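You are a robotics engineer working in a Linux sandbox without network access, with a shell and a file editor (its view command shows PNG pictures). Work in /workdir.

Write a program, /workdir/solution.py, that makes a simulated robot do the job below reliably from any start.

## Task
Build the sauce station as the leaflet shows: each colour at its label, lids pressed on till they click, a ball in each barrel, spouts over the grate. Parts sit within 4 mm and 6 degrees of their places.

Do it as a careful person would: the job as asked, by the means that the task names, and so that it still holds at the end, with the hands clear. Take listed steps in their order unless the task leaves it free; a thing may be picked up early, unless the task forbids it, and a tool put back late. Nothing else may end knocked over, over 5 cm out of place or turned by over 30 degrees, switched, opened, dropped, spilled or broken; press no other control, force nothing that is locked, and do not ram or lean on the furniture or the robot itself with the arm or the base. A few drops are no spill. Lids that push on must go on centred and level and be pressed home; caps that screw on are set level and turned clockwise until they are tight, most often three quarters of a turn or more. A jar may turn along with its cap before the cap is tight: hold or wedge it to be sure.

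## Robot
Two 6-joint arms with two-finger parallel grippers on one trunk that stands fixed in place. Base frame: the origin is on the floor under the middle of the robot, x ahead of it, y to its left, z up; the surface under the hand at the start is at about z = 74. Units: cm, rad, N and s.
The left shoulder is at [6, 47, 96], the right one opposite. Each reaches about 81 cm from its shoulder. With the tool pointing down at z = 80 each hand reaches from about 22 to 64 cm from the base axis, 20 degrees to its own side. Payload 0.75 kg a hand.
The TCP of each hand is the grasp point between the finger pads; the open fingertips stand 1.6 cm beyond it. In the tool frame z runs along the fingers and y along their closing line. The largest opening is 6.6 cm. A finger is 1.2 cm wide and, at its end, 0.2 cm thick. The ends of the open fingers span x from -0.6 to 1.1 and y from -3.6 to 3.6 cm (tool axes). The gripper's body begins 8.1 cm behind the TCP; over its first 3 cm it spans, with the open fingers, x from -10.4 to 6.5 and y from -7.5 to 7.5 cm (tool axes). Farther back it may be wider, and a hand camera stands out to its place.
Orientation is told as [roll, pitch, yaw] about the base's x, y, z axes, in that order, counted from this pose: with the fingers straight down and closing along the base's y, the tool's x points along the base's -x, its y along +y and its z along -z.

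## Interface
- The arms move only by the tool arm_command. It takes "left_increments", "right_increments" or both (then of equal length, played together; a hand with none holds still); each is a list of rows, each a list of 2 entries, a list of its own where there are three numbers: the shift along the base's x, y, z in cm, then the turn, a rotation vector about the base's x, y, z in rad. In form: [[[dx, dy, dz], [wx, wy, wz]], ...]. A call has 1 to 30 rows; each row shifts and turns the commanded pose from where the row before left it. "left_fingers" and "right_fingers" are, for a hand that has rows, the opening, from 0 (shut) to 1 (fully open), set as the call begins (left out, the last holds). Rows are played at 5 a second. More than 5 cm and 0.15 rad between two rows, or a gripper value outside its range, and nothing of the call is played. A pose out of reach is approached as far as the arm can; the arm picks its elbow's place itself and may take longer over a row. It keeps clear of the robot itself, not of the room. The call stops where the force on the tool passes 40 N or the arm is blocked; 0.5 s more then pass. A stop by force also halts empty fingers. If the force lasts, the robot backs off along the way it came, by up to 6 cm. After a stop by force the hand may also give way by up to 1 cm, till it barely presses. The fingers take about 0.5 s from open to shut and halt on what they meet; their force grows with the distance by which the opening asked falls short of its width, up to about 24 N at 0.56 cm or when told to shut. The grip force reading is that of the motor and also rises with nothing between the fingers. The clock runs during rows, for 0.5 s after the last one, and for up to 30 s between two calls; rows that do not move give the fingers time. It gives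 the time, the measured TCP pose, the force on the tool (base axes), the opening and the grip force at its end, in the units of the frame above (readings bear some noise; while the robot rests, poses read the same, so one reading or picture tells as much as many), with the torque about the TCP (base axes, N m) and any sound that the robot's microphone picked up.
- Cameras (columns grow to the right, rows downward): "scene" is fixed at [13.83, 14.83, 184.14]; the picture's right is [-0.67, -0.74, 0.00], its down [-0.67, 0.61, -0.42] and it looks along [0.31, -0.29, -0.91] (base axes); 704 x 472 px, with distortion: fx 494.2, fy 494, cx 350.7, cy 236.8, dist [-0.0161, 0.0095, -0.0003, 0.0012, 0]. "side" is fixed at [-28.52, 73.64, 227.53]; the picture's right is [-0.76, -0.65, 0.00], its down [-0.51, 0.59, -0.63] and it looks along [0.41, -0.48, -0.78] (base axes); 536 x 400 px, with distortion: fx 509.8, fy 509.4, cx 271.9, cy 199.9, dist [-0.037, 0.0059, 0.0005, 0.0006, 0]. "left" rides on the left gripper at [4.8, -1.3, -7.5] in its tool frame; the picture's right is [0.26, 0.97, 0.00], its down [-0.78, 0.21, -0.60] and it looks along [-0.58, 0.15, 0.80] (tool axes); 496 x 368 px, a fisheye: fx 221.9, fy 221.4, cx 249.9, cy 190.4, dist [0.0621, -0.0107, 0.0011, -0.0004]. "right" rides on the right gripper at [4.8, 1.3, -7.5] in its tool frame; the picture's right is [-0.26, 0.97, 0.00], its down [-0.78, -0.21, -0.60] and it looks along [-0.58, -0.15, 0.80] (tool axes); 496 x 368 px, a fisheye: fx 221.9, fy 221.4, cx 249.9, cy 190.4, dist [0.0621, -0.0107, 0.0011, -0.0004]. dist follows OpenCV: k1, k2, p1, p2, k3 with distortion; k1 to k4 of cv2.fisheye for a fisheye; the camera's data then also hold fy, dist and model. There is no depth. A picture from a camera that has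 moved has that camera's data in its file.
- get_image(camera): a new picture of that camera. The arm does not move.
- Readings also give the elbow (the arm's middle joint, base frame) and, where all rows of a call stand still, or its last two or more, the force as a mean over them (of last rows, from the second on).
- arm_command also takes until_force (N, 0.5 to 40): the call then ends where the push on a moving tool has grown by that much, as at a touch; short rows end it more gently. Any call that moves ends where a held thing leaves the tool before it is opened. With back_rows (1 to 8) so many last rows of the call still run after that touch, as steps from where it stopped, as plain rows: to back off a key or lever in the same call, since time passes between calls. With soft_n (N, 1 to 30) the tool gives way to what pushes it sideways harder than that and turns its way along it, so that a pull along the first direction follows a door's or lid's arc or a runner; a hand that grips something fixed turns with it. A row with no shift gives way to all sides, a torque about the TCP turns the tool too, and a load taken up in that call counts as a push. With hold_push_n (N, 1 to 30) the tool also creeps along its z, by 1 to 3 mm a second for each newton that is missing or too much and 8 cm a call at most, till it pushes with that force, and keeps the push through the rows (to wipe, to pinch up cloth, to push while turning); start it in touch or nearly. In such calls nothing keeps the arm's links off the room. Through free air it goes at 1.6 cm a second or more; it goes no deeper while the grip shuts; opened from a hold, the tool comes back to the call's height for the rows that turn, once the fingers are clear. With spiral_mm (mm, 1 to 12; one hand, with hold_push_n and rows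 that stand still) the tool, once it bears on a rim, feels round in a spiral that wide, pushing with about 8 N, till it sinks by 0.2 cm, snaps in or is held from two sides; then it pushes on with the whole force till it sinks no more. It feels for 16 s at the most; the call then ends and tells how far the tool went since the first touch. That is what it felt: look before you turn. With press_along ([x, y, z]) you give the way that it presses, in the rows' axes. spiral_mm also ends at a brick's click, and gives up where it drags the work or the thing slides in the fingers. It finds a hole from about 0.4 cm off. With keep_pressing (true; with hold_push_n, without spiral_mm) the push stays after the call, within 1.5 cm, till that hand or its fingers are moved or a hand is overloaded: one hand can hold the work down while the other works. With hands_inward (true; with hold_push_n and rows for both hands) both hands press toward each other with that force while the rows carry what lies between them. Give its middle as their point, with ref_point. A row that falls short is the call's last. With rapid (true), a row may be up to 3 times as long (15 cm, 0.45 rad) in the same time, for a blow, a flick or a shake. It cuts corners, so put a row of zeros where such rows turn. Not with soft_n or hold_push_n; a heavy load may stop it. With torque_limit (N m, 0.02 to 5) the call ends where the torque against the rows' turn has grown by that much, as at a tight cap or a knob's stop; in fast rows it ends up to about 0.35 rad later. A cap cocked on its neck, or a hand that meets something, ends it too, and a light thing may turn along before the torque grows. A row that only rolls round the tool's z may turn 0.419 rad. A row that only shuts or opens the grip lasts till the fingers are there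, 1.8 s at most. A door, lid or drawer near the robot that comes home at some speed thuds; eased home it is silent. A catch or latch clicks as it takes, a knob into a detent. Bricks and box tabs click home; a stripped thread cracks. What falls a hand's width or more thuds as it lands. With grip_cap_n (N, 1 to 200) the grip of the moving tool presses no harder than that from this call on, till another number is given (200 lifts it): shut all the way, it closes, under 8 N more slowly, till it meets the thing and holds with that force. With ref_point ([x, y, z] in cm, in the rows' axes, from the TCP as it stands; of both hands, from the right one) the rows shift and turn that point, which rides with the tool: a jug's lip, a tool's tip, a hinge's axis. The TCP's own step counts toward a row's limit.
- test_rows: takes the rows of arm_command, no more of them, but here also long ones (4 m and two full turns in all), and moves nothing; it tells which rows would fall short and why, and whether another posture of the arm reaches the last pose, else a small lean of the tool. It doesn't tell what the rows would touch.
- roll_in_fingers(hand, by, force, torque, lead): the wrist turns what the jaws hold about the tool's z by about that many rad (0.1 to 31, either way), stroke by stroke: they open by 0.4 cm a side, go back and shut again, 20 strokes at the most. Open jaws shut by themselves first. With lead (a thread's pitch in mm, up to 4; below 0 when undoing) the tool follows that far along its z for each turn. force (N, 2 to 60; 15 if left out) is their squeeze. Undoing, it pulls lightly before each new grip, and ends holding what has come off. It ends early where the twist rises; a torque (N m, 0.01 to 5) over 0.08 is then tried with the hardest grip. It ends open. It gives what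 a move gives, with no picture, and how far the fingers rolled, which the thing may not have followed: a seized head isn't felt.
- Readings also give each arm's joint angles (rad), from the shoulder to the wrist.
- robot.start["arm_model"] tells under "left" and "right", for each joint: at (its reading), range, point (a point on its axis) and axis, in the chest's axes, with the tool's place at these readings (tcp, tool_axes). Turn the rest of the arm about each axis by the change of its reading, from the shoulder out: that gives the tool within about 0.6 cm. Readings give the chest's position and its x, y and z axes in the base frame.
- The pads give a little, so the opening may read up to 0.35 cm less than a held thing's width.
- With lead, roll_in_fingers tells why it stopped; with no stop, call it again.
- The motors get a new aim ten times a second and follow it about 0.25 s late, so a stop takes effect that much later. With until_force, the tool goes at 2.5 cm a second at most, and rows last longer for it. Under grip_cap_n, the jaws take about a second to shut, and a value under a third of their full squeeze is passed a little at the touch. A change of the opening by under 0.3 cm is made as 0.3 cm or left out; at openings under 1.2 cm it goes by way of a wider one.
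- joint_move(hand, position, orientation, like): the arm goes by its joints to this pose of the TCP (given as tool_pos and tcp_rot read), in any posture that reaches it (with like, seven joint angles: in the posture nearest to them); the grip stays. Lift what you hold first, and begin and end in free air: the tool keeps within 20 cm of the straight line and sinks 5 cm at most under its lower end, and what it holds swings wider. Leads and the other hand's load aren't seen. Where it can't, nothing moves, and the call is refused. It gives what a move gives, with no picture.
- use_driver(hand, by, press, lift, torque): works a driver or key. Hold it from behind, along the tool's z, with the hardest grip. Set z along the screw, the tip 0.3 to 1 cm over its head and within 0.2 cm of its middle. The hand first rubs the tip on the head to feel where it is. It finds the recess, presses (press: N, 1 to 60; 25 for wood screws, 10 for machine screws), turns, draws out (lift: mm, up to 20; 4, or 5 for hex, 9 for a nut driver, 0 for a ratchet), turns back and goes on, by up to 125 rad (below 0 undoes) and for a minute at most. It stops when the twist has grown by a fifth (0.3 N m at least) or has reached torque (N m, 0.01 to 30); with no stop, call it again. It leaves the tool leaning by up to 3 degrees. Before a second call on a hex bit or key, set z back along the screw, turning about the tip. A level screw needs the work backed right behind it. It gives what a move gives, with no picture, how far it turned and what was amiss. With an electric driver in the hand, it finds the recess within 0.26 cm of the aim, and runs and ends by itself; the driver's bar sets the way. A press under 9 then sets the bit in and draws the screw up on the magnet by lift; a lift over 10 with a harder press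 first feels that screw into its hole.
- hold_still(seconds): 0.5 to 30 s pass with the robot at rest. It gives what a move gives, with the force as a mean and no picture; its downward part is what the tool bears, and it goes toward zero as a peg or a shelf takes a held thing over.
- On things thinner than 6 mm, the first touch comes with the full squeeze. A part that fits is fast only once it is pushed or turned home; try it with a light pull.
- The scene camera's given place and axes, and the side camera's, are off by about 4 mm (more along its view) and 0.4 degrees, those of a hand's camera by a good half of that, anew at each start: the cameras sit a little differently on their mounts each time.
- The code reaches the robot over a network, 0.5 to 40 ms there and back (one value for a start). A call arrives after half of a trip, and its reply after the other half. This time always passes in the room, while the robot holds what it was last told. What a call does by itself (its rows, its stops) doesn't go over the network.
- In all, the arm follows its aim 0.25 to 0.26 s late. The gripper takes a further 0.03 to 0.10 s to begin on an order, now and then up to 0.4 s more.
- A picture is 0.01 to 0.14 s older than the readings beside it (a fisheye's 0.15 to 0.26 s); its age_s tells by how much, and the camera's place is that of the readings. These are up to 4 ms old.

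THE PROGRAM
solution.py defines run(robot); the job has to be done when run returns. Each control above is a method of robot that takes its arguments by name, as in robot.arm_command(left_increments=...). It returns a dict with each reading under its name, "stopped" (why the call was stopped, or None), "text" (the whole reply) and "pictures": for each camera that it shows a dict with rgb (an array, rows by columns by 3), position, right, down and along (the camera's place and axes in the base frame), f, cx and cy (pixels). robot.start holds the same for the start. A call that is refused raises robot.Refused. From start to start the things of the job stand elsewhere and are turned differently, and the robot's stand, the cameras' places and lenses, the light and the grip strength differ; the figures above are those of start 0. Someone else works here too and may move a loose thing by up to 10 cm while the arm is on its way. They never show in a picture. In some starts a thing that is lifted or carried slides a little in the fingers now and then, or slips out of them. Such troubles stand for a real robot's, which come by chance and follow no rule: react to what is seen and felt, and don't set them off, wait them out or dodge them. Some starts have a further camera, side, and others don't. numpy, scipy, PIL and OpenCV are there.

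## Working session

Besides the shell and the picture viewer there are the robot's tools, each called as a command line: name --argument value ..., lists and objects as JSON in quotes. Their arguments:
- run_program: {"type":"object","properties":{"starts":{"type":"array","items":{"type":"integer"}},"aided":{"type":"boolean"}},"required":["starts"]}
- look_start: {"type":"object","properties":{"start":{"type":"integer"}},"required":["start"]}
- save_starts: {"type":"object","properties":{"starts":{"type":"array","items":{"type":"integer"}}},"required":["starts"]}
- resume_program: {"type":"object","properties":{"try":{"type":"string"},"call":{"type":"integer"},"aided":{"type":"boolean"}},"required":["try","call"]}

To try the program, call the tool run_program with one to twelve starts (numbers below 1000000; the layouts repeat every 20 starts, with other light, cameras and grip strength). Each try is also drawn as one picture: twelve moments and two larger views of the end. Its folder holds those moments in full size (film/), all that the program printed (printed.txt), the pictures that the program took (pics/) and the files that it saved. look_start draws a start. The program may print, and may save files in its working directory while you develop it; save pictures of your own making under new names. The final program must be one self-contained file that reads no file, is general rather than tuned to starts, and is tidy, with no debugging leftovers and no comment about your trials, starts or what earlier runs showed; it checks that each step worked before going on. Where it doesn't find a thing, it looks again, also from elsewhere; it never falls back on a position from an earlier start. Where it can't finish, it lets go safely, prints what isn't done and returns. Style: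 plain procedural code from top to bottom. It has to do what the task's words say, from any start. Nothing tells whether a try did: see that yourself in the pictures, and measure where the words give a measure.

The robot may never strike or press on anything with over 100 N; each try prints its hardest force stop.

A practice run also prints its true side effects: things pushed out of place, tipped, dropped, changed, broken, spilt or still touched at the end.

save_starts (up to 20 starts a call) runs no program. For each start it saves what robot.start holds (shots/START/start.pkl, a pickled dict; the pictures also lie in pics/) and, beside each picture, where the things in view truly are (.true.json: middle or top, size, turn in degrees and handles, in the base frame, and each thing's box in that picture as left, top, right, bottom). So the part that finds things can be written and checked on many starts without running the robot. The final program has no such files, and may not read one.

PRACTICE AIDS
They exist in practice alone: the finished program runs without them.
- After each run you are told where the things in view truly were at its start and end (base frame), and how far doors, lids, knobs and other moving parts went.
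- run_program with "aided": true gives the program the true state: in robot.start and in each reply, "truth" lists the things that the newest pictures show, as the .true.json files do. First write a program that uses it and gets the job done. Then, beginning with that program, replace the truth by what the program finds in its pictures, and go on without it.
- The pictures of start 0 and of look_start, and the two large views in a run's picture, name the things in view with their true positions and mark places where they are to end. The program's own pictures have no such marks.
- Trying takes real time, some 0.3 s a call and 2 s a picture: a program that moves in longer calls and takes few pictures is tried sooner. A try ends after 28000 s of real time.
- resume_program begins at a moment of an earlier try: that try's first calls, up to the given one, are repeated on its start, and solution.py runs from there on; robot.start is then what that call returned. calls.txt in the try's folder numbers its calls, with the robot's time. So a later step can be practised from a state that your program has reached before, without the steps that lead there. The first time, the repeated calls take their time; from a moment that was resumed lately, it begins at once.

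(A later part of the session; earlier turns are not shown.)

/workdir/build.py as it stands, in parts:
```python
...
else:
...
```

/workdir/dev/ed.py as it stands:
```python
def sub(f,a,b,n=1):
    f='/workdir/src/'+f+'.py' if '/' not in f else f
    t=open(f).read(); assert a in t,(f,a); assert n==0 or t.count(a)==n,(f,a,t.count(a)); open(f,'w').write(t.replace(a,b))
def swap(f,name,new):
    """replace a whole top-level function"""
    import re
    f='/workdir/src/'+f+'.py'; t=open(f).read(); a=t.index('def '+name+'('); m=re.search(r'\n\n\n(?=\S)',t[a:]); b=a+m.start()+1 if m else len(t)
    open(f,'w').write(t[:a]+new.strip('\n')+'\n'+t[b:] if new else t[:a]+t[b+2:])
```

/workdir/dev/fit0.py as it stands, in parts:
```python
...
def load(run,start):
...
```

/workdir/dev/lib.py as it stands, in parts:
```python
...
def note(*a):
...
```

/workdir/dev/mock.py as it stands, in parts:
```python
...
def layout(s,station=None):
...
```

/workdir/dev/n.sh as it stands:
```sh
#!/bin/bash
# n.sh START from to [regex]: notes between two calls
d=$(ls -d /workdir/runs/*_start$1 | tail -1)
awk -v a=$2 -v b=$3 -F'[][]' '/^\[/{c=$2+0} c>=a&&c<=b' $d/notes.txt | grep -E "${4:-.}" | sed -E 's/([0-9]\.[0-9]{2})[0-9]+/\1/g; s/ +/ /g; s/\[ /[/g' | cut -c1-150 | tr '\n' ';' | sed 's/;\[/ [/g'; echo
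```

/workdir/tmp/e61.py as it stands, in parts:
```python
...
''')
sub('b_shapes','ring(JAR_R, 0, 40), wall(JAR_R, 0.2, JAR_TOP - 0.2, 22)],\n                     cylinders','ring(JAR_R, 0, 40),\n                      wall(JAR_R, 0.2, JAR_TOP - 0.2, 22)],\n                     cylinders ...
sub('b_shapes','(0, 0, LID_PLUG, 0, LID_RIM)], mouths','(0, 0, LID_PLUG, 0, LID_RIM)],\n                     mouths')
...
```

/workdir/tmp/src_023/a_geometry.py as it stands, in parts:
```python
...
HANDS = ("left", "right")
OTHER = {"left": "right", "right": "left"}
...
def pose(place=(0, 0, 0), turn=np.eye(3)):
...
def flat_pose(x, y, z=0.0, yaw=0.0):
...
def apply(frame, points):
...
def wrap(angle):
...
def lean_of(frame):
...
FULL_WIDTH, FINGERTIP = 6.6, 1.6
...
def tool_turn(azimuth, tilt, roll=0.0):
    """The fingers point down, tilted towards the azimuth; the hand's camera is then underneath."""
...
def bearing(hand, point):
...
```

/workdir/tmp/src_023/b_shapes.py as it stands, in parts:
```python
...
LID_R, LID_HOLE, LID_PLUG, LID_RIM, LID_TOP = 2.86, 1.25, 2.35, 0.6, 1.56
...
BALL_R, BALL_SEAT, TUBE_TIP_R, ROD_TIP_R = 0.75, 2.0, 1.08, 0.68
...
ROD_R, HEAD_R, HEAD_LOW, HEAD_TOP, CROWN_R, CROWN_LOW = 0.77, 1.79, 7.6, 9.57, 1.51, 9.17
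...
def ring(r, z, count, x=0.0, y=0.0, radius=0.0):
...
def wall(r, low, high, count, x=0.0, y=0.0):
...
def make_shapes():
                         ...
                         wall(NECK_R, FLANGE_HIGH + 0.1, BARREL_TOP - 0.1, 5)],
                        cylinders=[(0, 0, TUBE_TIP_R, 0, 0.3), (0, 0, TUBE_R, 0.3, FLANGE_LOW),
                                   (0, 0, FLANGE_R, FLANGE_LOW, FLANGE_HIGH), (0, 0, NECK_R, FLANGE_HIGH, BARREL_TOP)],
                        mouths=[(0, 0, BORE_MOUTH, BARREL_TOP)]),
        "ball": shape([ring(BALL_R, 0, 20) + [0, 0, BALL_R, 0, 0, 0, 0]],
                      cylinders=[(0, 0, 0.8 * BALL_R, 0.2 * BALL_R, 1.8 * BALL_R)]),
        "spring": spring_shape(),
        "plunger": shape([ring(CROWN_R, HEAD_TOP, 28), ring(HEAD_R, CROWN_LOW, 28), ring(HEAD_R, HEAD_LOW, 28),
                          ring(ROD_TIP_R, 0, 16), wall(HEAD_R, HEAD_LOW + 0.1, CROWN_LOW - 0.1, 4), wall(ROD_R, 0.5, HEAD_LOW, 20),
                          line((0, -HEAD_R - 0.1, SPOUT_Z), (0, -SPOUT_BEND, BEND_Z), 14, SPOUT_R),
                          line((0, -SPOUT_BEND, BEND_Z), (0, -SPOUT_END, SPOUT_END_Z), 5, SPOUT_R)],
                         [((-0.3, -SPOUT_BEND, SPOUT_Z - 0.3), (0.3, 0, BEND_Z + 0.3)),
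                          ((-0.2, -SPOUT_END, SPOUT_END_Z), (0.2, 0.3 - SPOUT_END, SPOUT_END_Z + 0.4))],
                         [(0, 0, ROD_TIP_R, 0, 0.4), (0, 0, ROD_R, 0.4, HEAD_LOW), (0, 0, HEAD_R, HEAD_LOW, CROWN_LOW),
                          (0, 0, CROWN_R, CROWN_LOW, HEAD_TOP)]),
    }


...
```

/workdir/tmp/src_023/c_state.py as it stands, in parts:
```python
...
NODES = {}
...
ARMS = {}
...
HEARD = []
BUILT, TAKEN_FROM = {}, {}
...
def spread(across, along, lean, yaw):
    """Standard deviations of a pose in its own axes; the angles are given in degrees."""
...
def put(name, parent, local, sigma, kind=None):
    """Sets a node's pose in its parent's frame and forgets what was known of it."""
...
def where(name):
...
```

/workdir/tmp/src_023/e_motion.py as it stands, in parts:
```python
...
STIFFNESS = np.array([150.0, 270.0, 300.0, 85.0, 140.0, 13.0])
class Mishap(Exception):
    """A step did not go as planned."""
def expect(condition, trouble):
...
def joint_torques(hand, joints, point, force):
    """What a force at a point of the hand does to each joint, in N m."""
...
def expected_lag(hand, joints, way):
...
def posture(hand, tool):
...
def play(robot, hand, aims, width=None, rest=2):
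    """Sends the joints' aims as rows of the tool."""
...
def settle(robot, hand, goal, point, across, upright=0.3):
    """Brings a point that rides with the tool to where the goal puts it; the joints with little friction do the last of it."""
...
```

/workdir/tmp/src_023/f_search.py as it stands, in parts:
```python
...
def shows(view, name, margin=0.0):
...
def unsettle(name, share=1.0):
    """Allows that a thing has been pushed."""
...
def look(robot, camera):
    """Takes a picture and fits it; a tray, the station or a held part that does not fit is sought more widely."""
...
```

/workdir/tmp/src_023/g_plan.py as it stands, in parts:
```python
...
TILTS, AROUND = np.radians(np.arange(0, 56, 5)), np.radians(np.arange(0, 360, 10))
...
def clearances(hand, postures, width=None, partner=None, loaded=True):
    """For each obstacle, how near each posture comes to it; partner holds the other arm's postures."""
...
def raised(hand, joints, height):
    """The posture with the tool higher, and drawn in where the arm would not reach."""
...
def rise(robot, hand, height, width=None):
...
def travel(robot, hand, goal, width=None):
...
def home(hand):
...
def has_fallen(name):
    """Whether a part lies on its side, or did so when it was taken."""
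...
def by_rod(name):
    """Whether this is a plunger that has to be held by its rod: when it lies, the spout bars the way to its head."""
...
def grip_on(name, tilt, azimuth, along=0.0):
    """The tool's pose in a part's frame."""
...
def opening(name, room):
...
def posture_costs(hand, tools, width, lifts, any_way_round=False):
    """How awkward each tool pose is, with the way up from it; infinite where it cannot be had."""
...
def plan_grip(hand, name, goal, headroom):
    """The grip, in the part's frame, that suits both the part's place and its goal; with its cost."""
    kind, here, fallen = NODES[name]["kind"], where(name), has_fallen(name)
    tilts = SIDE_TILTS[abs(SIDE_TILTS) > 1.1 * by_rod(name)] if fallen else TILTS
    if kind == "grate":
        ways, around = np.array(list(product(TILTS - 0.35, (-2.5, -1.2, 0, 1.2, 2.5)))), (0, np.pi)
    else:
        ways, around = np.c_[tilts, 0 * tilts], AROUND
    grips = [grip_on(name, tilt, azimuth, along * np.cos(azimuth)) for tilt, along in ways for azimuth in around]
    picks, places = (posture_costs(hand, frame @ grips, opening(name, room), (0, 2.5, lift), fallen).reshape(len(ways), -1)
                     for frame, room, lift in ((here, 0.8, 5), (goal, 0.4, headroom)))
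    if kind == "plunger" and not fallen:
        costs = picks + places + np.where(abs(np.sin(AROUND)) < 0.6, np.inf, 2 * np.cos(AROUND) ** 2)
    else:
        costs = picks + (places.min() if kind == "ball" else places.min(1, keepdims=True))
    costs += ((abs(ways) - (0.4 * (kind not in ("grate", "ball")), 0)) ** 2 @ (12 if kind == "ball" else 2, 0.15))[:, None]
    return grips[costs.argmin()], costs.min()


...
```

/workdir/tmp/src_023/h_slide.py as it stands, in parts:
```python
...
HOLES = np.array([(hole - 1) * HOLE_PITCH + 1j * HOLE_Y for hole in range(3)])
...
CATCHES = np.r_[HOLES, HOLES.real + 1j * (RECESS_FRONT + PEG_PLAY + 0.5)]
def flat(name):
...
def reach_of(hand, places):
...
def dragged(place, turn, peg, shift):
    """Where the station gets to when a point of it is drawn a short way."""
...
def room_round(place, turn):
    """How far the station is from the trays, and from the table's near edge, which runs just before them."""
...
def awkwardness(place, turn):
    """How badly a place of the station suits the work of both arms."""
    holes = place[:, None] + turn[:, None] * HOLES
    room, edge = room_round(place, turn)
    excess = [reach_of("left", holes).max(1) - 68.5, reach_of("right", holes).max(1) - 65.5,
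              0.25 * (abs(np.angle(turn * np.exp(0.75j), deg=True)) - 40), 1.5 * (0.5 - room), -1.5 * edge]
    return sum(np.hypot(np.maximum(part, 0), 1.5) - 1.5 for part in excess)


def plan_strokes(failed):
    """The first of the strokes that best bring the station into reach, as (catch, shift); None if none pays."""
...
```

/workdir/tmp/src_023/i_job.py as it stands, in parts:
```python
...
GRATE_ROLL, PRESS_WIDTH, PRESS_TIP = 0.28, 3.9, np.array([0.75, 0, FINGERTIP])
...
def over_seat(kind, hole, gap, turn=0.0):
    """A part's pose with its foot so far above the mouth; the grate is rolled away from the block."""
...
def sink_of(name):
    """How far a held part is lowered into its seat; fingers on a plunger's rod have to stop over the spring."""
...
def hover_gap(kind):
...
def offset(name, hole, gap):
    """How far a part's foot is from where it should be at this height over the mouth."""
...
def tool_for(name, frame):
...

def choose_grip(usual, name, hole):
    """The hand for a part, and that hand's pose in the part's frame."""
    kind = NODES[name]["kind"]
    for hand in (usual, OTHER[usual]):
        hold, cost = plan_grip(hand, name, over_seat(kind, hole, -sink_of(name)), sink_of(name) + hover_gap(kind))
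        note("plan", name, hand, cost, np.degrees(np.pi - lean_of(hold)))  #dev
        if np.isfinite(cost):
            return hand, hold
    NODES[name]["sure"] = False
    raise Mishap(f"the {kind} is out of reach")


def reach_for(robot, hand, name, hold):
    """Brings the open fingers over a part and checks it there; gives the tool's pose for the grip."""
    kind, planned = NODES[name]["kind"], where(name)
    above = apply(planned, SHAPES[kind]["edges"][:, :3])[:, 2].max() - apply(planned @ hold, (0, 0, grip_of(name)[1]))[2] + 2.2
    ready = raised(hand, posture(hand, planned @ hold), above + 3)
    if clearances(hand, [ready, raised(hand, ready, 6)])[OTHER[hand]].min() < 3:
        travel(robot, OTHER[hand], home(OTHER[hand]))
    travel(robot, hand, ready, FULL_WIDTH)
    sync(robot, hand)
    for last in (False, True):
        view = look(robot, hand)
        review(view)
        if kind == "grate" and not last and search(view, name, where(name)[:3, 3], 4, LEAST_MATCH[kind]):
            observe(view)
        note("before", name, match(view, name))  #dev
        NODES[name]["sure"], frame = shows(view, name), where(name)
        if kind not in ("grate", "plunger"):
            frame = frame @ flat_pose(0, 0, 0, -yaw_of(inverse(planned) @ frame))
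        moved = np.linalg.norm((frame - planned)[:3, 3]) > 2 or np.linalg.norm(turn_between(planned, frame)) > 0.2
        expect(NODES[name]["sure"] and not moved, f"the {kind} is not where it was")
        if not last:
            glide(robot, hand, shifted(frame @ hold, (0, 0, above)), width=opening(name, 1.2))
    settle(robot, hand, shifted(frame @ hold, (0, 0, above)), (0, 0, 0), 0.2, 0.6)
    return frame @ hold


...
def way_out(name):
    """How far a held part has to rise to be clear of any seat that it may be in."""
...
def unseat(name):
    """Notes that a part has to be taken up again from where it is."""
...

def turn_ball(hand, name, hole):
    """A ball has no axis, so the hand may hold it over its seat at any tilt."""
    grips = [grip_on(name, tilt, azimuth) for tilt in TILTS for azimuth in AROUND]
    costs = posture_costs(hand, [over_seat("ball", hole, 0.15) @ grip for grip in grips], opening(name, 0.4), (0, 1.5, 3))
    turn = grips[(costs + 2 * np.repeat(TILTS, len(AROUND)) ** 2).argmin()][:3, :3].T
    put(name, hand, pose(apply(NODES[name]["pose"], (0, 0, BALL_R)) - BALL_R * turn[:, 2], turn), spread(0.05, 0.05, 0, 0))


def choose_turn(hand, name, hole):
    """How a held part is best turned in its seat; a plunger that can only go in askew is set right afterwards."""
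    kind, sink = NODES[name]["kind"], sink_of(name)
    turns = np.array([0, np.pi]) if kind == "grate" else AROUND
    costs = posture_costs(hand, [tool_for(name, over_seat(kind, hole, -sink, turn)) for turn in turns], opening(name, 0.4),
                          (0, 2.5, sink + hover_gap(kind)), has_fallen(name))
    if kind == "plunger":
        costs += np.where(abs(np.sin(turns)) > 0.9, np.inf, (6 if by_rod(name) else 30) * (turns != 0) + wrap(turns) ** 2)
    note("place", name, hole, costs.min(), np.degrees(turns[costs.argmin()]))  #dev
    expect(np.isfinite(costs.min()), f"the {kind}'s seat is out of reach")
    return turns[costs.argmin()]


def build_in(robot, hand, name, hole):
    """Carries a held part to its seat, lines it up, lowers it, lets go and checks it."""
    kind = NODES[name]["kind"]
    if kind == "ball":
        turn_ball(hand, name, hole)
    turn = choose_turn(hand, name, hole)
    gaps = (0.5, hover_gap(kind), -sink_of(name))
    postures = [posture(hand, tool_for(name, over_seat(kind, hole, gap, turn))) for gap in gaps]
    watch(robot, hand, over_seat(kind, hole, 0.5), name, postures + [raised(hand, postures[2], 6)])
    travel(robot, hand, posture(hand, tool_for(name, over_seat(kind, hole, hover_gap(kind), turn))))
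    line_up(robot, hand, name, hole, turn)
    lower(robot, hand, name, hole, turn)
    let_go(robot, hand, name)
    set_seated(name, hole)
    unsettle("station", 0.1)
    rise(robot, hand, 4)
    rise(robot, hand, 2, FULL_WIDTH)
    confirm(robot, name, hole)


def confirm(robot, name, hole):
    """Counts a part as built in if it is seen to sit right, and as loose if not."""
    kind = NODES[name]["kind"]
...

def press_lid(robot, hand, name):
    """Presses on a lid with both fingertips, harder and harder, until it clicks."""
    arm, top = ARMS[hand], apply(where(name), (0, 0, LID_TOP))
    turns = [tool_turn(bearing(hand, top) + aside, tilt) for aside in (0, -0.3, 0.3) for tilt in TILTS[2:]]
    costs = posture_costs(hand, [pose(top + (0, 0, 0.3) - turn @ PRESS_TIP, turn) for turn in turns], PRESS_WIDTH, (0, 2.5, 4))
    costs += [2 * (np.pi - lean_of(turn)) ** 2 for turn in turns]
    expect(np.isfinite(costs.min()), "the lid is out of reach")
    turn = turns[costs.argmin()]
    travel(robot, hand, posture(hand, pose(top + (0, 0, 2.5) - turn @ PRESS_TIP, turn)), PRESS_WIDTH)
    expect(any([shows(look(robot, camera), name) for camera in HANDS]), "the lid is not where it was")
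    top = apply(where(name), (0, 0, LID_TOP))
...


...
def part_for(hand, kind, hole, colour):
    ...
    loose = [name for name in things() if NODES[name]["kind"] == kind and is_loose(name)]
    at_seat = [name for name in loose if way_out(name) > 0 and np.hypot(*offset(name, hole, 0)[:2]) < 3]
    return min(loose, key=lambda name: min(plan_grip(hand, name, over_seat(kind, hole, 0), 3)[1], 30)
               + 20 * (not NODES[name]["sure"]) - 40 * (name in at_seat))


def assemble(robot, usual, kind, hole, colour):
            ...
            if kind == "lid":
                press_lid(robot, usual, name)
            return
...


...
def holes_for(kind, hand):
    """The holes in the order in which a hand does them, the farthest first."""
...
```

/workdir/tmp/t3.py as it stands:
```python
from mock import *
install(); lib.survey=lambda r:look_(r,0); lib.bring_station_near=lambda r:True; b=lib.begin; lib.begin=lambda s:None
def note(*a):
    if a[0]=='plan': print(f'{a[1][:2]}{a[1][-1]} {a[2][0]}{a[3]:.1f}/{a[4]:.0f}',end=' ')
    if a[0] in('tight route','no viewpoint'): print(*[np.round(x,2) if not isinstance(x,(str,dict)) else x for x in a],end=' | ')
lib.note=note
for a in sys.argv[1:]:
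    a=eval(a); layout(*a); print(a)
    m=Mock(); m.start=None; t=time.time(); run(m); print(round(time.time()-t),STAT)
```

```bash
cd /workdir && cat dev/mock.py; grep -l plan_strokes tmp/*.py dev/*.py; cat tmp/s4.py | head -40
```

```text
from tools import *
from scipy.spatial.transform import Rotation as Rot
# kinematic dry run: no pictures, exact motion; records the least clearance of each move
class Mock: Refused=KeyboardInterrupt
STAT={}
def follow_(robot,hand,path,width=None,free=True):
    if width is not None: ARMS[hand]['width']=width
    ARMS[hand]['joints']=path[-1]; ARMS[hand]['aim']=path[-1]; STAT['rows']=STAT.get('rows',0)+len(path); return True
def play_(robot,hand,aims,width=None,rest=2,**o):
    if width is not None: ARMS[hand]['width']=width
    if width==0:
        n=min((n for n in things() if is_loose(n)),key=lambda n:np.linalg.norm(apply(where(n),(0,0,GRIPS[NODES[n]['kind']][0]))-where(hand)[:3,3])); ARMS[hand]["width"]=GRIPS[NODES[n]["kind"]][2]-.12
    HEARD.extend(["snap","thud"])
def grip_(robot,hand,kind): ARMS[hand]['width']=GRIPS[kind][2]; return True
def look_(robot,camera,names=None):
    STAT['pics']=STAT.get('pics',0)+1
    for n in things(): NODES[n]['sure']=True
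    return {'report':{}}
def install():
    lib.follow=follow_; lib.play=play_; lib.ball_inside=lambda r,n,h:(overhead("left",apply(where(BUILT["barrel",h]),(0,0,12))) is not None or print("NO OVERHEAD") or 1) and NODES[n].update(lost=True) is None; lib.genuine=lambda v,n:True; lib.sync=lambda r,h:None; lib.turn_to_fit=lambda v,n:False; lib.search=lambda *a:False; lib._Proxy=type('P',(),{'calls':0}); lib.look=look_; lib.match=lambda v,n:0.9; lib.review=lambda v:[]; lib.photograph=lambda r,c:{'image':0}
def layout(s,station=None):
    st=pickle.load(open(f'/workdir/shots/{s}/start.pkl','rb')); begin(st); BUILT.clear(); STAT.clear()
    T=sum((json.load(open(f))['things'] for f in sorted(glob.glob(f'/workdir/shots/{s}/pics/000_*.true.json'))),[])
    T=list({(t['name'],tuple(t['centre'])):t for t in T}.values())
    g=lambda n:np.array(sorted([t['centre'] for t in T if n in t['name']],key=lambda c:-c[1]))
    t=[t for t in T if 'station' in t['name']][0]
    put('station','table',flat_pose(*(station[:2] if station else t['centre'][:2]),0,np.radians(station[2] if station else t['yaw'])),spread(.1,0,0,.3),'station')
    b=g('ball'); v=b[-1]-b[0]; put('jar tray','table',flat_pose(*b.mean(0)[:2],0,np.arctan2(v[1],v[0])),spread(.1,0,0,.3),'jar tray')
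    b=g('barrel'); v=b[1]-b[0]; put('pump tray','table',flat_pose(*b[1][:2],0,np.arctan2(v[1],v[0])),spread(.1,0,0,.3),'pump tray')
    lay_out_kit()
    for h in HANDS: ARMS[h]['joints']=home(h); ARMS[h]['aim']=home(h); ARMS[h]['width']=6.6
    for k in('jar','lid','plunger','label'):
        for i,c in enumerate(dict(jar='yrb',lid='rby',plunger='yrb',label='byr')[k]): HUES[f'{k} {i}']=[np.array({n[0]:v for n,v in COLOURS.items()}[c])]
tmp/t10.py
dev/lib.py
import sys; sys.path.insert(0,'dev')
from tools import *
D=pickle.load(open('tmp/lag.pkl','rb'))
def jac(h,q):
    T,p,a=forward(h,q); return np.c_[np.cross(a,T[:3,3]-p),a].T
def evaluate(mode,**k):
    E=[];S=[]
    for r,h,seq in D:
        x=np.r_[LAG_GUESS.ravel(),np.zeros(6)]; P=np.diag(np.r_[LAG_DOUBT.ravel(),np.zeros(6)]**2); lag=LAG_GUESS.copy(); cov=np.array([np.diag(r**2) for r in LAG_DOUBT])
        for e in seq:
            if e is None:
                x[24:]=0; P[24:]=0; P[:,24:]=0; P[24:,24:]=np.diag(np.repeat([.07,.004],3)**2); continue
            dist=40*np.linalg.norm(e['q']-e['q0']); way=e['way']
            ok=(way!=0)&np.where(e['mono'],(e['q']-e['q0'])*way>2e-3,abs(e['run'])>np.array([8,55,25,8,8,8])*1e-3)&e['rest']
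            terms=lag_terms(h,e['q'],way); z=e['q']-e['aim']
            step=np.linalg.norm(jac(h,e['q'])[:3]@(e['aim']-e['aim0']))
            if mode=='old':
                cov[:,0,0]+=(k['a']+k['b']*min(dist,20))**2; err=z-(terms*lag).sum(1)
                for j in np.nonzero(ok)[0]:
                    l=cov[j]@terms[j]; g=l/(terms[j]@l+k['r']**2); lag[j]+=g*np.clip(err[j],-.015,.015); cov[j]-=np.outer(g,l)
            else:
                H=np.zeros((6,30)); Ji=np.linalg.inv(jac(h,e['q'])); H[:,24:]=Ji
                for j in range(6): H[j,4*j:4*j+4]=terms[j]
                f=min(1,step/.3); P[24:,24:]+=np.diag(np.repeat([k['p'],k['w']],3)**2)*f*f
                i=np.arange(0,24,4); P[i,i]+=(k['b']*min(dist,20))**2
                err=z-H@x
                if ok.any():
                    Hh=H[ok]; R=np.diag((k['r']*np.array([1,1.5,1.5,1,1,1]))[ok]**2)+Ji[ok]@np.diag(np.repeat([k['np'],k['nw']],3)**2)@Ji[ok].T
                    Sx=Hh@P@Hh.T+R; m=err[ok]@np.linalg.solve(Sx,err[ok]); Sx=Sx*max(1,m/(3*ok.sum())); K=P@Hh.T@np.linalg.inv(Sx); x=x+K@err[ok]; P=P-K@Hh@P
            if ok.any():
                E.append(np.where(ok,err,np.nan)); d=jac(h,e['q'])@(err*ok); S.append([dist,np.hypot(*(d[:2]+np.cross(d[3:],(0,0,-3))[:2])),abs(d[2])])
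    E=np.array(E)*1e3;S=np.array(S); near=S[:,0]<6
    print(mode,k,'near',np.nanmedian(abs(E[near]),0)*1.48,'xy',np.percentile(S[near,1],[50,90]),'z',np.percentile(S[near,2],[50,90]),'far xy',np.percentile(S[~near,1],[50,90]),np.percentile(S[~near,2],[50,90]))
np.set_printoptions(precision=3)
evaluate('old',a=3e-4,b=1e-4,r=1.5e-3); evaluate('old',a=1e-3,b=1e-4,r=1.5e-3); evaluate('old',a=3e-3,b=1e-4,r=1.5e-3);evaluate('old',a=3e-4,b=1e-4,r=4e-3)
for k in (dict(p=.05,w=.003,np=0,nw=0),dict(p=.02,w=.001,np=.04,nw=.003),dict(p=.008,w=.0005,np=.05,nw=.004),dict(p=.003,w=.0002,np=.05,nw=.004)): evaluate('new',b=2e-5,r=1e-3,**k)
```

```bash
cd /workdir && python - <<'EOF'
import json,glob
import numpy as np
for s in range(20):
    T=json.load(open(f'shots/{s}/pics/000_scene.true.json'))['things']
    g=lambda n:[t for t in T if n in t['name']]
    st=g('station')[0]; b=np.mean([t['centre'] for t in g('ball')],0); r=np.median([t['centre'] for t in g('barrel')],0)
    print(s,'station',st['centre'][:2],st['yaw'],'balls',b[:2].round(1),g('ball')[0]['yaw'],'barrels',r[:2].round(1),g('barrel')[0]['yaw'],'gap',round(b[1]-13.3-r[1]-9.4,1))
EOF
```

```text
0 station [50.4, -8.9] -95.0 balls [41.2 22.1] -93.0 barrels [ 44.8 -37.5] -87.0 gap 36.9
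1 station [43.6, -4.4] -88.0 balls [34.8 26.2] -90.0 barrels [ 41.  -31.3] -87.0 gap 34.8
2 station [54.0, -8.5] -150.0 balls [39.8 21.2] -90.0 barrels [ 48.8 -33.9] -92.0 gap 32.4
3 station [53.5, -4.0] 84.0 balls [41.5 27.1] -90.0 barrels [ 45.  -31.1] -90.0 gap 35.5
4 station [56.3, -4.6] 91.0 balls [42.8 26.4] -89.0 barrels [ 47.4 -32.8] -95.0 gap 36.5
5 station [57.2, -2.6] -90.0 balls [47.6 26.6] -89.0 barrels [ 55.2 -28.1] -88.0 gap 32.0
6 station [48.7, -9.1] -86.0 balls [40.7 22.1] -95.0 barrels [ 48.9 -36.7] -96.0 gap 36.1
7 station [50.2, -3.7] 139.0 balls [34.8 26.2] -90.0 barrels [ 46.1 -31.5] -90.0 gap 35.0
8 station [46.7, -3.8] -89.0 balls [35.1 25.3] -89.0 barrels [ 41.9 -33.1] -94.0 gap 35.7
9 station [41.9, -14.2] 166.0 balls [32.7 16.5] -95.0 barrels [ 40.  -39.7] -90.0 gap 33.5
10 station [43.7, -4.5] -86.0 balls [29.8 26.2] -90.0 barrels [ 37.8 -32. ] -84.0 gap 35.5
11 station [41.3, -3.7] -96.0 balls [37.3 26.1] -91.0 barrels [ 41.6 -33.2] -97.0 gap 36.6
12 station [45.9, -3.9] -93.0 balls [38.3 26.7] -87.0 barrels [ 45.  -30.6] -93.0 gap 34.6
13 station [42.3, -17.1] 167.0 balls [31.5 15.4] -90.0 barrels [ 35.9 -42.8] -86.0 gap 35.5
14 station [49.7, -3.6] 37.0 balls [34.8 26.2] -90.0 barrels [ 39.6 -32.7] -92.0 gap 36.2
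15 station [50.1, -3.6] 161.0 balls [38.  24.6] -86.0 barrels [ 43.6 -32.2] -92.0 gap 34.1
16 station [51.6, 2.5] 178.0 balls [35.7 26.1] -88.0 barrels [ 45.4 -30.8] -91.0 gap 34.2
17 station [49.6, -2.9] 14.0 balls [35.2 26.9] -91.0 barrels [ 42.4 -29.3] -89.0 gap 33.5
18 station [45.2, -7.6] 12.0 balls [29.8 21.2] -90.0 barrels [ 38.  -36.7] -95.0 gap 35.2
19 station [55.5, -3.9] -44.0 balls [39.8 26.2] -90.0 barrels [ 48.  -31.6] -87.0 gap 35.1
```

```bash
cd /workdir && cat tmp/t10.py; cat dev/x_far.py | head -30; dev/n.sh 205 36 50 | cut -c1-300; dev/n.sh 162 0 210 "dragged|station 0|failed|MISHAP"
```

```text
from t9 import *
for s in map(int,sys.argv[1:]):
    layout(s); t=time.time(); seq=[]
    for k in range(12):
        st=plan_strokes()
        if st is None: break
        p,u=flat('station')
        for _ in range(10): p,u=dragged(p,u,HOLES[st[0]],st[1]/10)
        put('station','table',flat_pose(p.real,p.imag,0,np.angle(u)),spread(.1,0,0,.3)); seq.append(f'{st[0]}:{abs(st[1]):.0f}')
    p,u=flat('station'); A=np.array([p]),np.array([u])
    print(s,' '.join(seq),'awk %.1f room %.1f edge %.1f t %.0f'%(awkwardness(*A)[0],*[x[0] for x in room_round(*A)],time.time()-t),end=' | ')
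    costs(s,(round(float(p.real)),round(float(p.imag)),round(float(np.angle(u,deg=True)))))
def run(robot):
    _resume(robot, "016_start145", 44)
    bring_station_near(robot)
    print(flat("station")[0], np.angle(flat("station")[1], deg=True), awkwardness(*(np.array([part]) for part in flat("station")))[0])
[39] plan grate right 12.44 5.05 [39] tight route right -1.74 [4.82 1.72] {} [43] slots 10.89 [43] slots 10.67 [43] slots 10.91 [43] slots 10.96 [43] slots 10.56 [43] slots 10.93 [43] slots 11.79 [43] slots 10.64 [43] slots 11.08 [43] slots 11.76 [43] slots 10.91 [43] search grate right camera [0.82
[20] station 0.66 (54.1-8.1j) -149.51 [31] dragged right 1 (-6.7-2.2j) 0.48 [-6.43 -2.14 0.47] (47.8-10.3j) -153.41 [34] station 0.66 (48.1-10.6j) -151.75 [44] dragged right 0 (-1.8+2.4j) 0.48 [-1.71 2.39 -0.08] (46.6-9.4j) -144.5 [47] station 0.68 (47-9.5j) -144.97 [58] dragged right 0 (-1.6+1.2j) 0.48 [-1.92 2.03 1.47] (45.4-8.6j) -138.06 [61] station 0.63 (45.5-8.9j) -138.94 [71] dragged right 0 (1.6-1.2j) 0.48 [1.57 -1.41 -0.54] (46.8-9.5j) -143.99 [74] station 0.68 (46.9-9.2j) -143.94 [83] dragged right 1 (1.2+1.6j) 0.48 [1.13 1.29 0.04] (48-7.9j) -143.04 [86] station 0.65 (48.1-8.1j) -143.19 [96] dragged right 1 (1.9+0.6j) 0.48 [1.56 0.78 -0.36] (49.6-7.3j) -142.18 [99] station 0.65 (49.7-7.4j) -141.77 [108] dragged right 2 (2.4-1.8j) 0.48 [2.01 -1.65 -0.13] (50.8-8.5j) -135.15 [111] station 0.56 (50.7-8.6j) -135.25 [122] dragged right 1 (-1.9+0.6j) 0.48 [-1.61 0.34 -0.17] (49.1-8.2j) -135.61 [125] station 0.57 (49.2-8.5j) -135.43 [135] dragged right 2 (1.9-0.6j) 0.48 [1.73 -0.63 -0.2 ] (50.3-8.8j) -130.93 [138] station 0.74 (50.3-9.2j) -130.31 [153] dragged right 2 (14+0j) 0.48 [13.99 0.11 0.43] (59.1-8.7j) -97.16 [156] station 0.68 (59.2-9.3j) -97.38 [171] dragged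 right 4 (-14+0j) 0.3 [-13.76 0.16 0.12] (45.5-8.9j) -94.39 [174] station 0.42 (45.4-8.6j) -96.06 [187] dragged right 0 (-4.8+1.5j) 0.48 [-3.21 0.95 1.54] (43.5-8.1j) -88.02 [190] station 0.71 (43.3-8.2j) -89.98 [202] dragged right 1 (-1.2+1.6j) 0.48 [-1.36 1.91 0.48] (41.8-6.3j) -88.71 [205] station 0.71 (42.1-6.6j) -88.44;
```

```bash
cd /workdir && cat > tmp/e62.py <<'EOF'
import sys,re; sys.path.insert(0,'dev')
from ed import *
sub('h_slide','''    excess = [reach_of("left", holes).max(1) - 68.5, reach_of("right", holes).max(1) - 65.5,
              0.25 * (abs(np.angle(turn * np.exp(0.75j), deg=True)) - 40), 1.5 * (0.5 - room), -1.5 * edge]
    return sum(np.hypot(np.maximum(part, 0), 1.5) - 1.5 for part in excess)
''','''    stretch = [reach_of("left", holes).max(1) - 68.5, reach_of("right", holes).max(1) - 65.5]
    excess = stretch + [0.25 * (abs(np.angle(turn * np.exp(0.75j), deg=True)) - 40), 1.5 * (0.5 - room), -1.5 * edge]
    return sum(np.hypot(np.maximum(part, 0), 1.5) - 1.5 for part in excess) + 0.4 * (np.clip(np.array(stretch) - 4, 0, 5) ** 2).sum(0)
''')
sub('g_plan','''    else:
        costs = picks + (places.min() if kind == "ball" else places.min(1, keepdims=True))
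''','''    else:
        costs = picks + (kind != "ball" and places.min(1, keepdims=True))
''')
swap('i_job','turn_ball','''def turn_ball(hand, name, hole):
    """A ball has no axis, so the hand may hold it over its seat at any tilt."""
    tilts = np.radians(np.arange(0, 81, 5))
    grips = [grip_on(name, tilt, azimuth) for tilt in tilts for azimuth in AROUND]
    costs = posture_costs(hand, over_seat("ball", hole, 0.15) @ grips, opening(name, 0.4), (0, 1.5, 3))
    turn = grips[(costs + 2 * np.repeat(tilts, len(AROUND)) ** 2).argmin()][:3, :3].T
    put(name, hand, pose(apply(NODES[name]["pose"], (0, 0, BALL_R)) - BALL_R * turn[:, 2], turn), spread(0.05, 0.05, 0, 0))
''')
swap('i_job','choose_grip','''def stages(kind, hole):
    """A part's seat, and after it the free seats in which the part can wait for a new grip or for the other hand."""
    spare = [other for other in range(3) if other != hole and (kind, other) not in BUILT and kind not in ("grate", "ball")]
    return [hole] + sorted(spare, key=lambda other: abs(other - hole))


def choose_grip(usual, name, hole):
    """The hand for a part, and that hand's pose in the part's frame."""
    kind = NODES[name]["kind"]
    for stage, hand in product(stages(kind, hole), (usual, OTHER[usual])):
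        hold, cost = plan_grip(hand, name, over_seat(kind, stage, -sink_of(name)), sink_of(name) + hover_gap(kind))
        note("plan", name, hand, cost, np.degrees(np.pi - lean_of(hold)), stage)  #dev
        if np.isfinite(cost):
            return hand, hold
    NODES[name]["sure"] = False
    raise Mishap(f"the {kind} is out of reach")
''')
swap('i_job','choose_turn','''def choose_seat(hand, name, hole):
    """The seat that a held part can reach, and its best turn there; a plunger that goes in askew is set right afterwards."""
    kind, sink = NODES[name]["kind"], sink_of(name)
    turns = np.array([0, np.pi]) if kind == "grate" else AROUND
    for stage in stages(kind, hole):
        costs = posture_costs(hand, [tool_for(name, over_seat(kind, stage, -sink, turn)) for turn in turns], opening(name, 0.4),
                              (0, 2.5, sink + hover_gap(kind)), has_fallen(name))
        if kind == "plunger":
            costs += np.where(abs(np.sin(turns)) > 0.9, np.inf, (6 if by_rod(name) else 30) * (turns != 0) + wrap(turns) ** 2)
        note("place", name, stage, costs.min(), np.degrees(turns[costs.argmin()]))  #dev
        if np.isfinite(costs.min()):
            return stage, turns[costs.argmin()]
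    raise Mishap(f"the {kind}'s seat is out of reach")
''')
sub('i_job','''def build_in(robot, hand, name, hole):
    """Carries a held part to its seat, lines it up, lowers it, lets go and checks it."""
    kind = NODES[name]["kind"]
    if kind == "ball":
        turn_ball(hand, name, hole)
    turn = choose_turn(hand, name, hole)
''','''def build_in(robot, hand, name, wanted):
    """Carries a held part to its seat, lines it up, lowers it, lets go and checks it."""
    kind = NODES[name]["kind"]
    if kind == "ball":
        turn_ball(hand, name, wanted)
    hole, turn = choose_seat(hand, name, wanted)
''')
sub('i_job','''    rise(robot, hand, 2, FULL_WIDTH)
    confirm(robot, name, hole)
''','''    rise(robot, hand, 2, FULL_WIDTH)
    confirm(robot, name, hole)
    if hole != wanted:
        unseat(BUILT.pop((kind, hole)))
        raise Mishap(f"the {kind} has only got as far as a nearer seat")
''')
swap('i_job','press_lid','''def choose_press(top):
    """The hand that best presses on a point, and its turn."""
    for hand in HANDS:
        turns = [tool_turn(bearing(hand, top) + aside, tilt) for aside in (0, -0.3, 0.3) for tilt in TILTS[2:]]
        costs = posture_costs(hand, [pose(top + (0, 0, 0.3) - turn @ PRESS_TIP, turn) for turn in turns], PRESS_WIDTH, (0, 2.5, 4))
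        costs += [2 * (np.pi - lean_of(turn)) ** 2 for turn in turns]
        if np.isfinite(costs.min()):
            return hand, turns[costs.argmin()]
    raise Mishap("the lid is out of reach")


def press_lid(robot, name):
    """Presses on a lid with both fingertips, harder and harder, until it clicks."""
    top = apply(where(name), (0, 0, LID_TOP))
    hand, turn = choose_press(top)
    arm, ready = ARMS[hand], posture(hand, pose(top + (0, 0, 2.5) - turn @ PRESS_TIP, turn))
    make_way(robot, hand, ready)
    travel(robot, hand, ready, PRESS_WIDTH)
    expect(any([shows(look(robot, camera), name) for camera in HANDS]), "the lid is not where it was")
    top = apply(where(name), (0, 0, LID_TOP))
    settle(robot, hand, pose(top + (0, 0, 0.5) - turn @ PRESS_TIP, turn), PRESS_TIP, 0.12)
    touch = posture(hand, pose(top - turn @ PRESS_TIP, turn))
    torque = joint_torques(hand, touch, top, (0, 0, -1))
    rest = touch - expected_lag(hand, touch, np.sign(torque))
    for force in (3, 9, 15, 21, 27):
        play(robot, hand, np.linspace(arm["aim"], rest + force * torque / STIFFNESS, 5)[1:])
        slide = apply(where(hand), PRESS_TIP) - top
        note("press", force, slide, arm["force"], " ".join(HEARD))  #dev
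        if "snap" in HEARD and force > 12 or np.linalg.norm(slide) > 1.0:
            break
    play(robot, hand, np.linspace(arm["aim"], rest, 6)[1:])
    unsettle("station", 0.2)
    rise(robot, hand, 4)
    expect("snap" in HEARD, "the lid does not click")
''')
sub('i_job','press_lid(robot, usual, name)','press_lid(robot, name)')
sub('i_job','''    if clearances(hand, [ready, raised(hand, ready, 6)])[OTHER[hand]].min() < 3:
        travel(robot, OTHER[hand], home(OTHER[hand]))
    travel''','''    make_way(robot, hand, ready)
    travel''')
sub('i_job','''def reach_for(''','''def make_way(robot, hand, joints):
    """Takes the other hand home if it stands near this posture."""
    if clearances(hand, [joints, raised(hand, joints, 6)])[OTHER[hand]].min() < 3:
        travel(robot, OTHER[hand], home(OTHER[hand]))


def reach_for(''')
sub('b_shapes','''                          ring(ROD_TIP_R, 0, 16), wall(HEAD_R, HEAD_LOW + 0.1, CROWN_LOW - 0.1, 4), wall(ROD_R, 0.5, HEAD_LOW, 20),
''','''                          ring(ROD_TIP_R, 0, 16), wall(HEAD_R, HEAD_LOW + 0.1, CROWN_LOW - 0.1, 4),
                          wall(ROD_R, 0.5, HEAD_LOW, 20),
''')
EOF
python tmp/e62.py && python build.py && cat > tmp/t61.py <<'EOF'
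from mock import *
# noisy strokes: where does the station end up?
rng=np.random.default_rng(int(sys.argv[1]))
for s in map(int,sys.argv[2:]):
    layout(s); t=time.time(); seq=[]
    for k in range(30):
        st=plan_strokes([])
        if st is None: break
        p,u=flat('station'); sh=st[1]+complex(*rng.normal(size=2))*.45+st[1]/abs(st[1])*rng.normal()*.6
        for _ in range(10): p,u=dragged(p,u,CATCHES[st[0]],sh/10)
        put('station','table',flat_pose(p.real,p.imag,0,np.angle(u)+rng.normal()*.02),spread(.1,0,0,.3)); seq.append(f'{st[0]}:{abs(st[1]):.0f}')
    p,u=flat('station'); A=np.array([p]),np.array([u]); H=p+u*HOLES
    print(s,' '.join(seq),'| awk %.1f room %.1f edge %.1f L %.1f R %.1f at %.1f %.1f %.0f t %.0f'%(awkwardness(*A)[0],*[x[0] for x in room_round(*A)],reach_of('left',H).max(),reach_of('right',H).max(),p.real,p.imag,np.angle(u,deg=True),time.time()-t),flush=True)
EOF
(./py tmp/t61.py 0 5 5 5 5 2 2 6 6 0 19 > tmp/o1.txt &  ./py tmp/t61.py 1 1 3 4 7 8 9 10 11 12 13 14 15 16 17 18 > tmp/o2.txt; wait); cat tmp/o1.txt tmp/o2.txt
```

```text
5 4:10 | awk 8.2 room 2.5 edge -2.0 L 73.0 R 68.8 at 46.9 -2.6 -90 t 1
5 4:10 | awk 8.3 room 2.2 edge -2.8 L 72.5 R 68.5 at 46.2 -2.5 -89 t 1
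5 4:10 | awk 8.6 room 2.3 edge -1.9 L 73.6 R 68.7 at 47.3 -3.1 -89 t 1
5 4:10 | awk 8.5 room 2.4 edge -2.1 L 73.0 R 68.9 at 46.9 -2.7 -91 t 1
2 1:5 0:5 2:7 1:5 0:14 1:2 | awk 4.5 room 0.8 edge -1.1 L 73.1 R 61.5 at 40.7 -6.9 -87 t 4
2 1:5 0:5 2:7 3:14 | awk 3.9 room 0.1 edge 0.3 L 73.1 R 62.9 at 41.9 -6.1 -87 t 2
6 4:5 1:2 | awk 4.8 room 0.4 edge 0.8 L 73.4 R 63.8 at 42.8 -5.9 -91 t 1
6 4:5 2:2 1:2 2:2 0:2 | awk 5.5 room 1.5 edge -0.8 L 73.4 R 62.5 at 41.7 -6.7 -92 t 2
0 1:10 | awk 3.0 room 0.7 edge 0.3 L 71.4 R 62.4 at 40.0 -5.5 -92 t 1
19 0:14 1:5 0:3 | awk 1.2 room 8.4 edge -0.9 L 69.7 R 66.5 at 46.5 -4.9 -3 t 2
1 1:7 | awk 0.4 room 1.0 edge 1.0 L 66.9 R 63.5 at 36.9 -1.9 -88 t 1
3 0:14 2:7 0:14 1:7 | awk 0.3 room 9.4 edge 0.0 L 68.0 R 66.1 at 45.2 -4.5 -0 t 3
4 0:10 0:5 2:7 0:14 1:7 | awk 1.4 room 9.7 edge -1.0 L 69.8 R 66.6 at 46.7 -5.0 -3 t 3
7 2:10 2:5 0:14 0:14 2:10 0:7 | awk 0.0 room 8.3 edge 0.2 L 67.1 R 64.0 at 42.8 -4.4 -6 t 4
8 1:10 | awk 0.5 room 2.4 edge 0.3 L 68.6 R 61.6 at 36.6 -4.0 -88 t 1
9 0:7 2:14 2:2 0:3 0:10 0:10 0:3 2:14 2:10 0:3 0:3 2:14 | awk 0.0 room 1.2 edge 1.1 L 67.8 R 61.7 at 41.6 -6.5 -5 t 5
10 1:7 | awk 0.0 room 1.0 edge 4.9 L 67.6 R 63.1 at 37.3 -2.4 -84 t 1
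11 0:5 0:3 | awk 0.4 room 2.2 edge 2.5 L 69.5 R 63.1 at 39.0 -3.6 -85 t 2
12 1:3 0:5 | awk 0.1 room 1.0 edge -0.4 L 68.6 R 65.3 at 40.3 -1.6 -82 t 1
13 2:10 0:14 2:10 0:14 2:10 0:14 2:7 | awk 0.0 room 0.8 edge 0.4 L 68.7 R 56.7 at 38.1 -9.2 -13 t 4
14 0:14 2:5 | awk 0.2 room 2.5 edge -0.6 L 62.5 R 65.2 at 40.2 0.3 -11 t 2
15 2:10 2:7 0:10 0:5 2:7 0:10 0:3 | awk 0.7 room 1.6 edge 0.2 L 68.7 R 62.9 at 38.0 -3.4 -89 t 3
16 2:14 2:2 3:7 2:7 0:14 | awk 0.3 room 1.4 edge -0.3 L 67.5 R 63.4 at 37.4 -2.3 -87 t 2
17 1:5 0:10 | awk 0.0 room 8.2 edge 0.4 L 65.7 R 65.5 at 43.1 -2.9 -3 t 2
18 0:7 | awk 0.0 room 2.9 edge 4.4 L 65.4 R 64.1 at 41.7 -3.5 -4 t 1
```

```bash
cd /workdir && python - <<'EOF'
import sys,re; sys.path.insert(0,'dev')
from ed import *
sub('g_plan','''        costs = picks + (kind != "ball" and places.min(1, keepdims=True))
''','''        costs = picks if kind == "ball" else picks + places.min(1, keepdims=True)
''')
sub('i_job','''    at_seat = [name for name in loose if way_out(name) > 0 and np.hypot(*offset(name, hole, 0)[:2]) < 3]
    return min(loose, key=lambda name: min(plan_grip(hand, name, over_seat(kind, hole, 0), 3)[1], 30)
               + 20 * (not NODES[name]["sure"]) - 40 * (name in at_seat))
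''','''    seated = {name: 40 if np.hypot(*offset(name, hole, 0)[:2]) < 3 else 10 for name in loose if way_out(name) > 0}
    return min(loose, key=lambda name: min(plan_grip(hand, name, over_seat(kind, hole, 0), 3)[1], 30)
               + 20 * (not NODES[name]["sure"]) - seated.get(name, 0))
''')
EOF
python build.py; sed -i 's/{a\[4\]:.0f}.,end/{a[4]:.0f}>{a[5]}'"'"',end/' tmp/t3.py; grep -n "plan" tmp/t3.py
(./py tmp/t3.py "(5,(57.2,-2.6,-90))" "(5,(49.6,-4.8,-86))" > tmp/o1.txt 2>&1 & ./py tmp/t3.py "(5,(53,-2.6,-90))" "(6,(48.7,-9.1,-86))" > tmp/o2.txt 2>&1; wait); cat tmp/o1.txt tmp/o2.txt
```

```text
4:    if a[0]=='plan': print(f'{a[1][:2]}{a[1][-1]} {a[2][0]}{a[3]:.1f}/{a[4]:.0f}>{a[5]}',end=' ')
(5, (57.2, -2.6, -90))
gre rinf/20>1 gre linf/20>1 mishap 0 grate the grate is out of reach
tight route right -1.84 [4.06 5.29] {'surroundings': 0.9} | Traceback (most recent call last):
  File "/workdir/tmp/t3.py", line 9, in <module>
    m=Mock(); m.start=None; t=time.time(); run(m); print(round(time.time()-t),STAT)
                                           ~~~^^^
  File "/workdir/dev/lib.py", line 2253, in run
    assemble(robot, hand, kind, hole, labels[hole] if kind in ("jar", "lid", "plunger") else None)
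    ~~~~~~~~^^^^^^^^^^^^^^^^^^^^^^^^^^^^^^^^^^^^^^^^^^^^^^^^^^^^^^^^^^^^^^^^^^^^^^^^^^^^^^^^^^^^^^
  File "/workdir/dev/lib.py", line 2144, in assemble
    seek(robot, usual, name)
    ~~~~^^^^^^^^^^^^^^^^^^^^
  File "/workdir/dev/lib.py", line 1764, in seek
    if search(view, name, place, 16, LEAST_MATCH[kind] + 0.08, fallen=True) or NODES[name]["sure"]:
       ~~~~~~^^^^^^^^^^^^^^^^^^^^^^^^^^^^^^^^^^^^^^^^^^^^^^^^^^^^^^^^^^^^^^
TypeError: install.<locals>.<lambda>() got an unexpected keyword argument 'fallen'
(5, (53, -2.6, -90))
gre r14.3/5>1 tight route right -2.42 [4.06 1.92] {'surroundings': 0.3} | tight route right -1.37 [2.45 1.01] {'left': -0.6} | ja1 linf/0>2 ja1 rinf/0>2 ja1 l4.5/40>1 mishap 0 jar 1 the jar has only got as far as a nearer seat
ja1 linf/0>2 ja1 r3.1/30>2 ja0 l3.6/45>1 ja2 l3.0/35>0 li0 linf/0>2 li0 rinf/0>2 li0 l7.5/40>1 mishap 0 lid 0 the lid has only got as far as a nearer seat
li0 linf/0>2 li0 r7.9/35>2 li2 l7.2/40>1 li1 l6.6/25>0 ba0 r5.2/55>0 ba1 r4.2/40>1 ba2 r3.5/25>2 ba0 l1.4/0>2 NO OVERHEAD
ba1 l1.4/0>1 ba2 l1.4/0>0 sp0 r2.9/50>0 sp1 r2.1/35>1 sp2 r1.8/20>2 pl2 r6.9/55>0 pl0 r5.5/55>1 pl1 r3.8/30>2 The sauce station is built.
43 {'pics': 251, 'rows': 3162}
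(6, (48.7, -9.1, -86))
gre r11.7/5>1 ja1 linf/0>2 ja1 rinf/0>2 ja1 l6.3/45>1 mishap 0 jar 1 the jar has only got as far as a nearer seat
ja1 linf/0>2 ja1 r3.0/25>2 ja0 l4.2/45>1 ja2 l3.0/30>0 li0 linf/0>2 li0 rinf/0>2 li0 l7.8/45>1 mishap 0 lid 0 the lid has only got as far as a nearer seat
li0 linf/0>2 li0 r7.8/20>2 li2 l7.6/45>1 li1 l6.8/25>0 ba0 r4.1/35>0 ba2 r3.4/20>1 ba1 r3.2/10>2 ba1 l1.4/0>2 mishap 0 ball 1 the ball's seat is out of reach
mishap 0 ball 1 the ball's seat is out of reach
mishap 0 ball 1 the ball's seat is out of reach
NO OVERHEAD
ba2 l1.4/0>1 NO OVERHEAD
ba0 l1.4/0>0 sp0 r2.2/30>0 sp1 r1.9/15>1 sp2 r1.6/5>2 pl2 r4.5/35>0 pl0 r4.3/30>1 pl1 r3.7/15>2 The sauce station is built.
43 {'pics': 252, 'rows': 3184}
```

```bash
cd /workdir && cat > dev/x_relay.py <<'EOF'
# forces the relay: the usual hand may not work at its farthest hole
_pc, _as, _BAN = posture_costs, assemble, {}
def posture_costs(hand, tools, *a, **k):
    c = _pc(hand, tools, *a, **k)
    if hand in _BAN:
        c[np.linalg.norm(np.array(tools)[:, :2, 3] - _BAN[hand][:2], axis=1) < 3.5] = np.inf
    return c
def assemble(robot, usual, kind, hole, colour):
    _BAN.clear()
    if kind not in ("grate", "ball") and hole == holes_for(kind, usual)[0]: _BAN[usual] = over_seat("jar", hole, 0)[:3, 3]
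    _as(robot, usual, kind, hole, colour)
EOF
python build.py dev/x_relay.py
```

```text
(no output)
```

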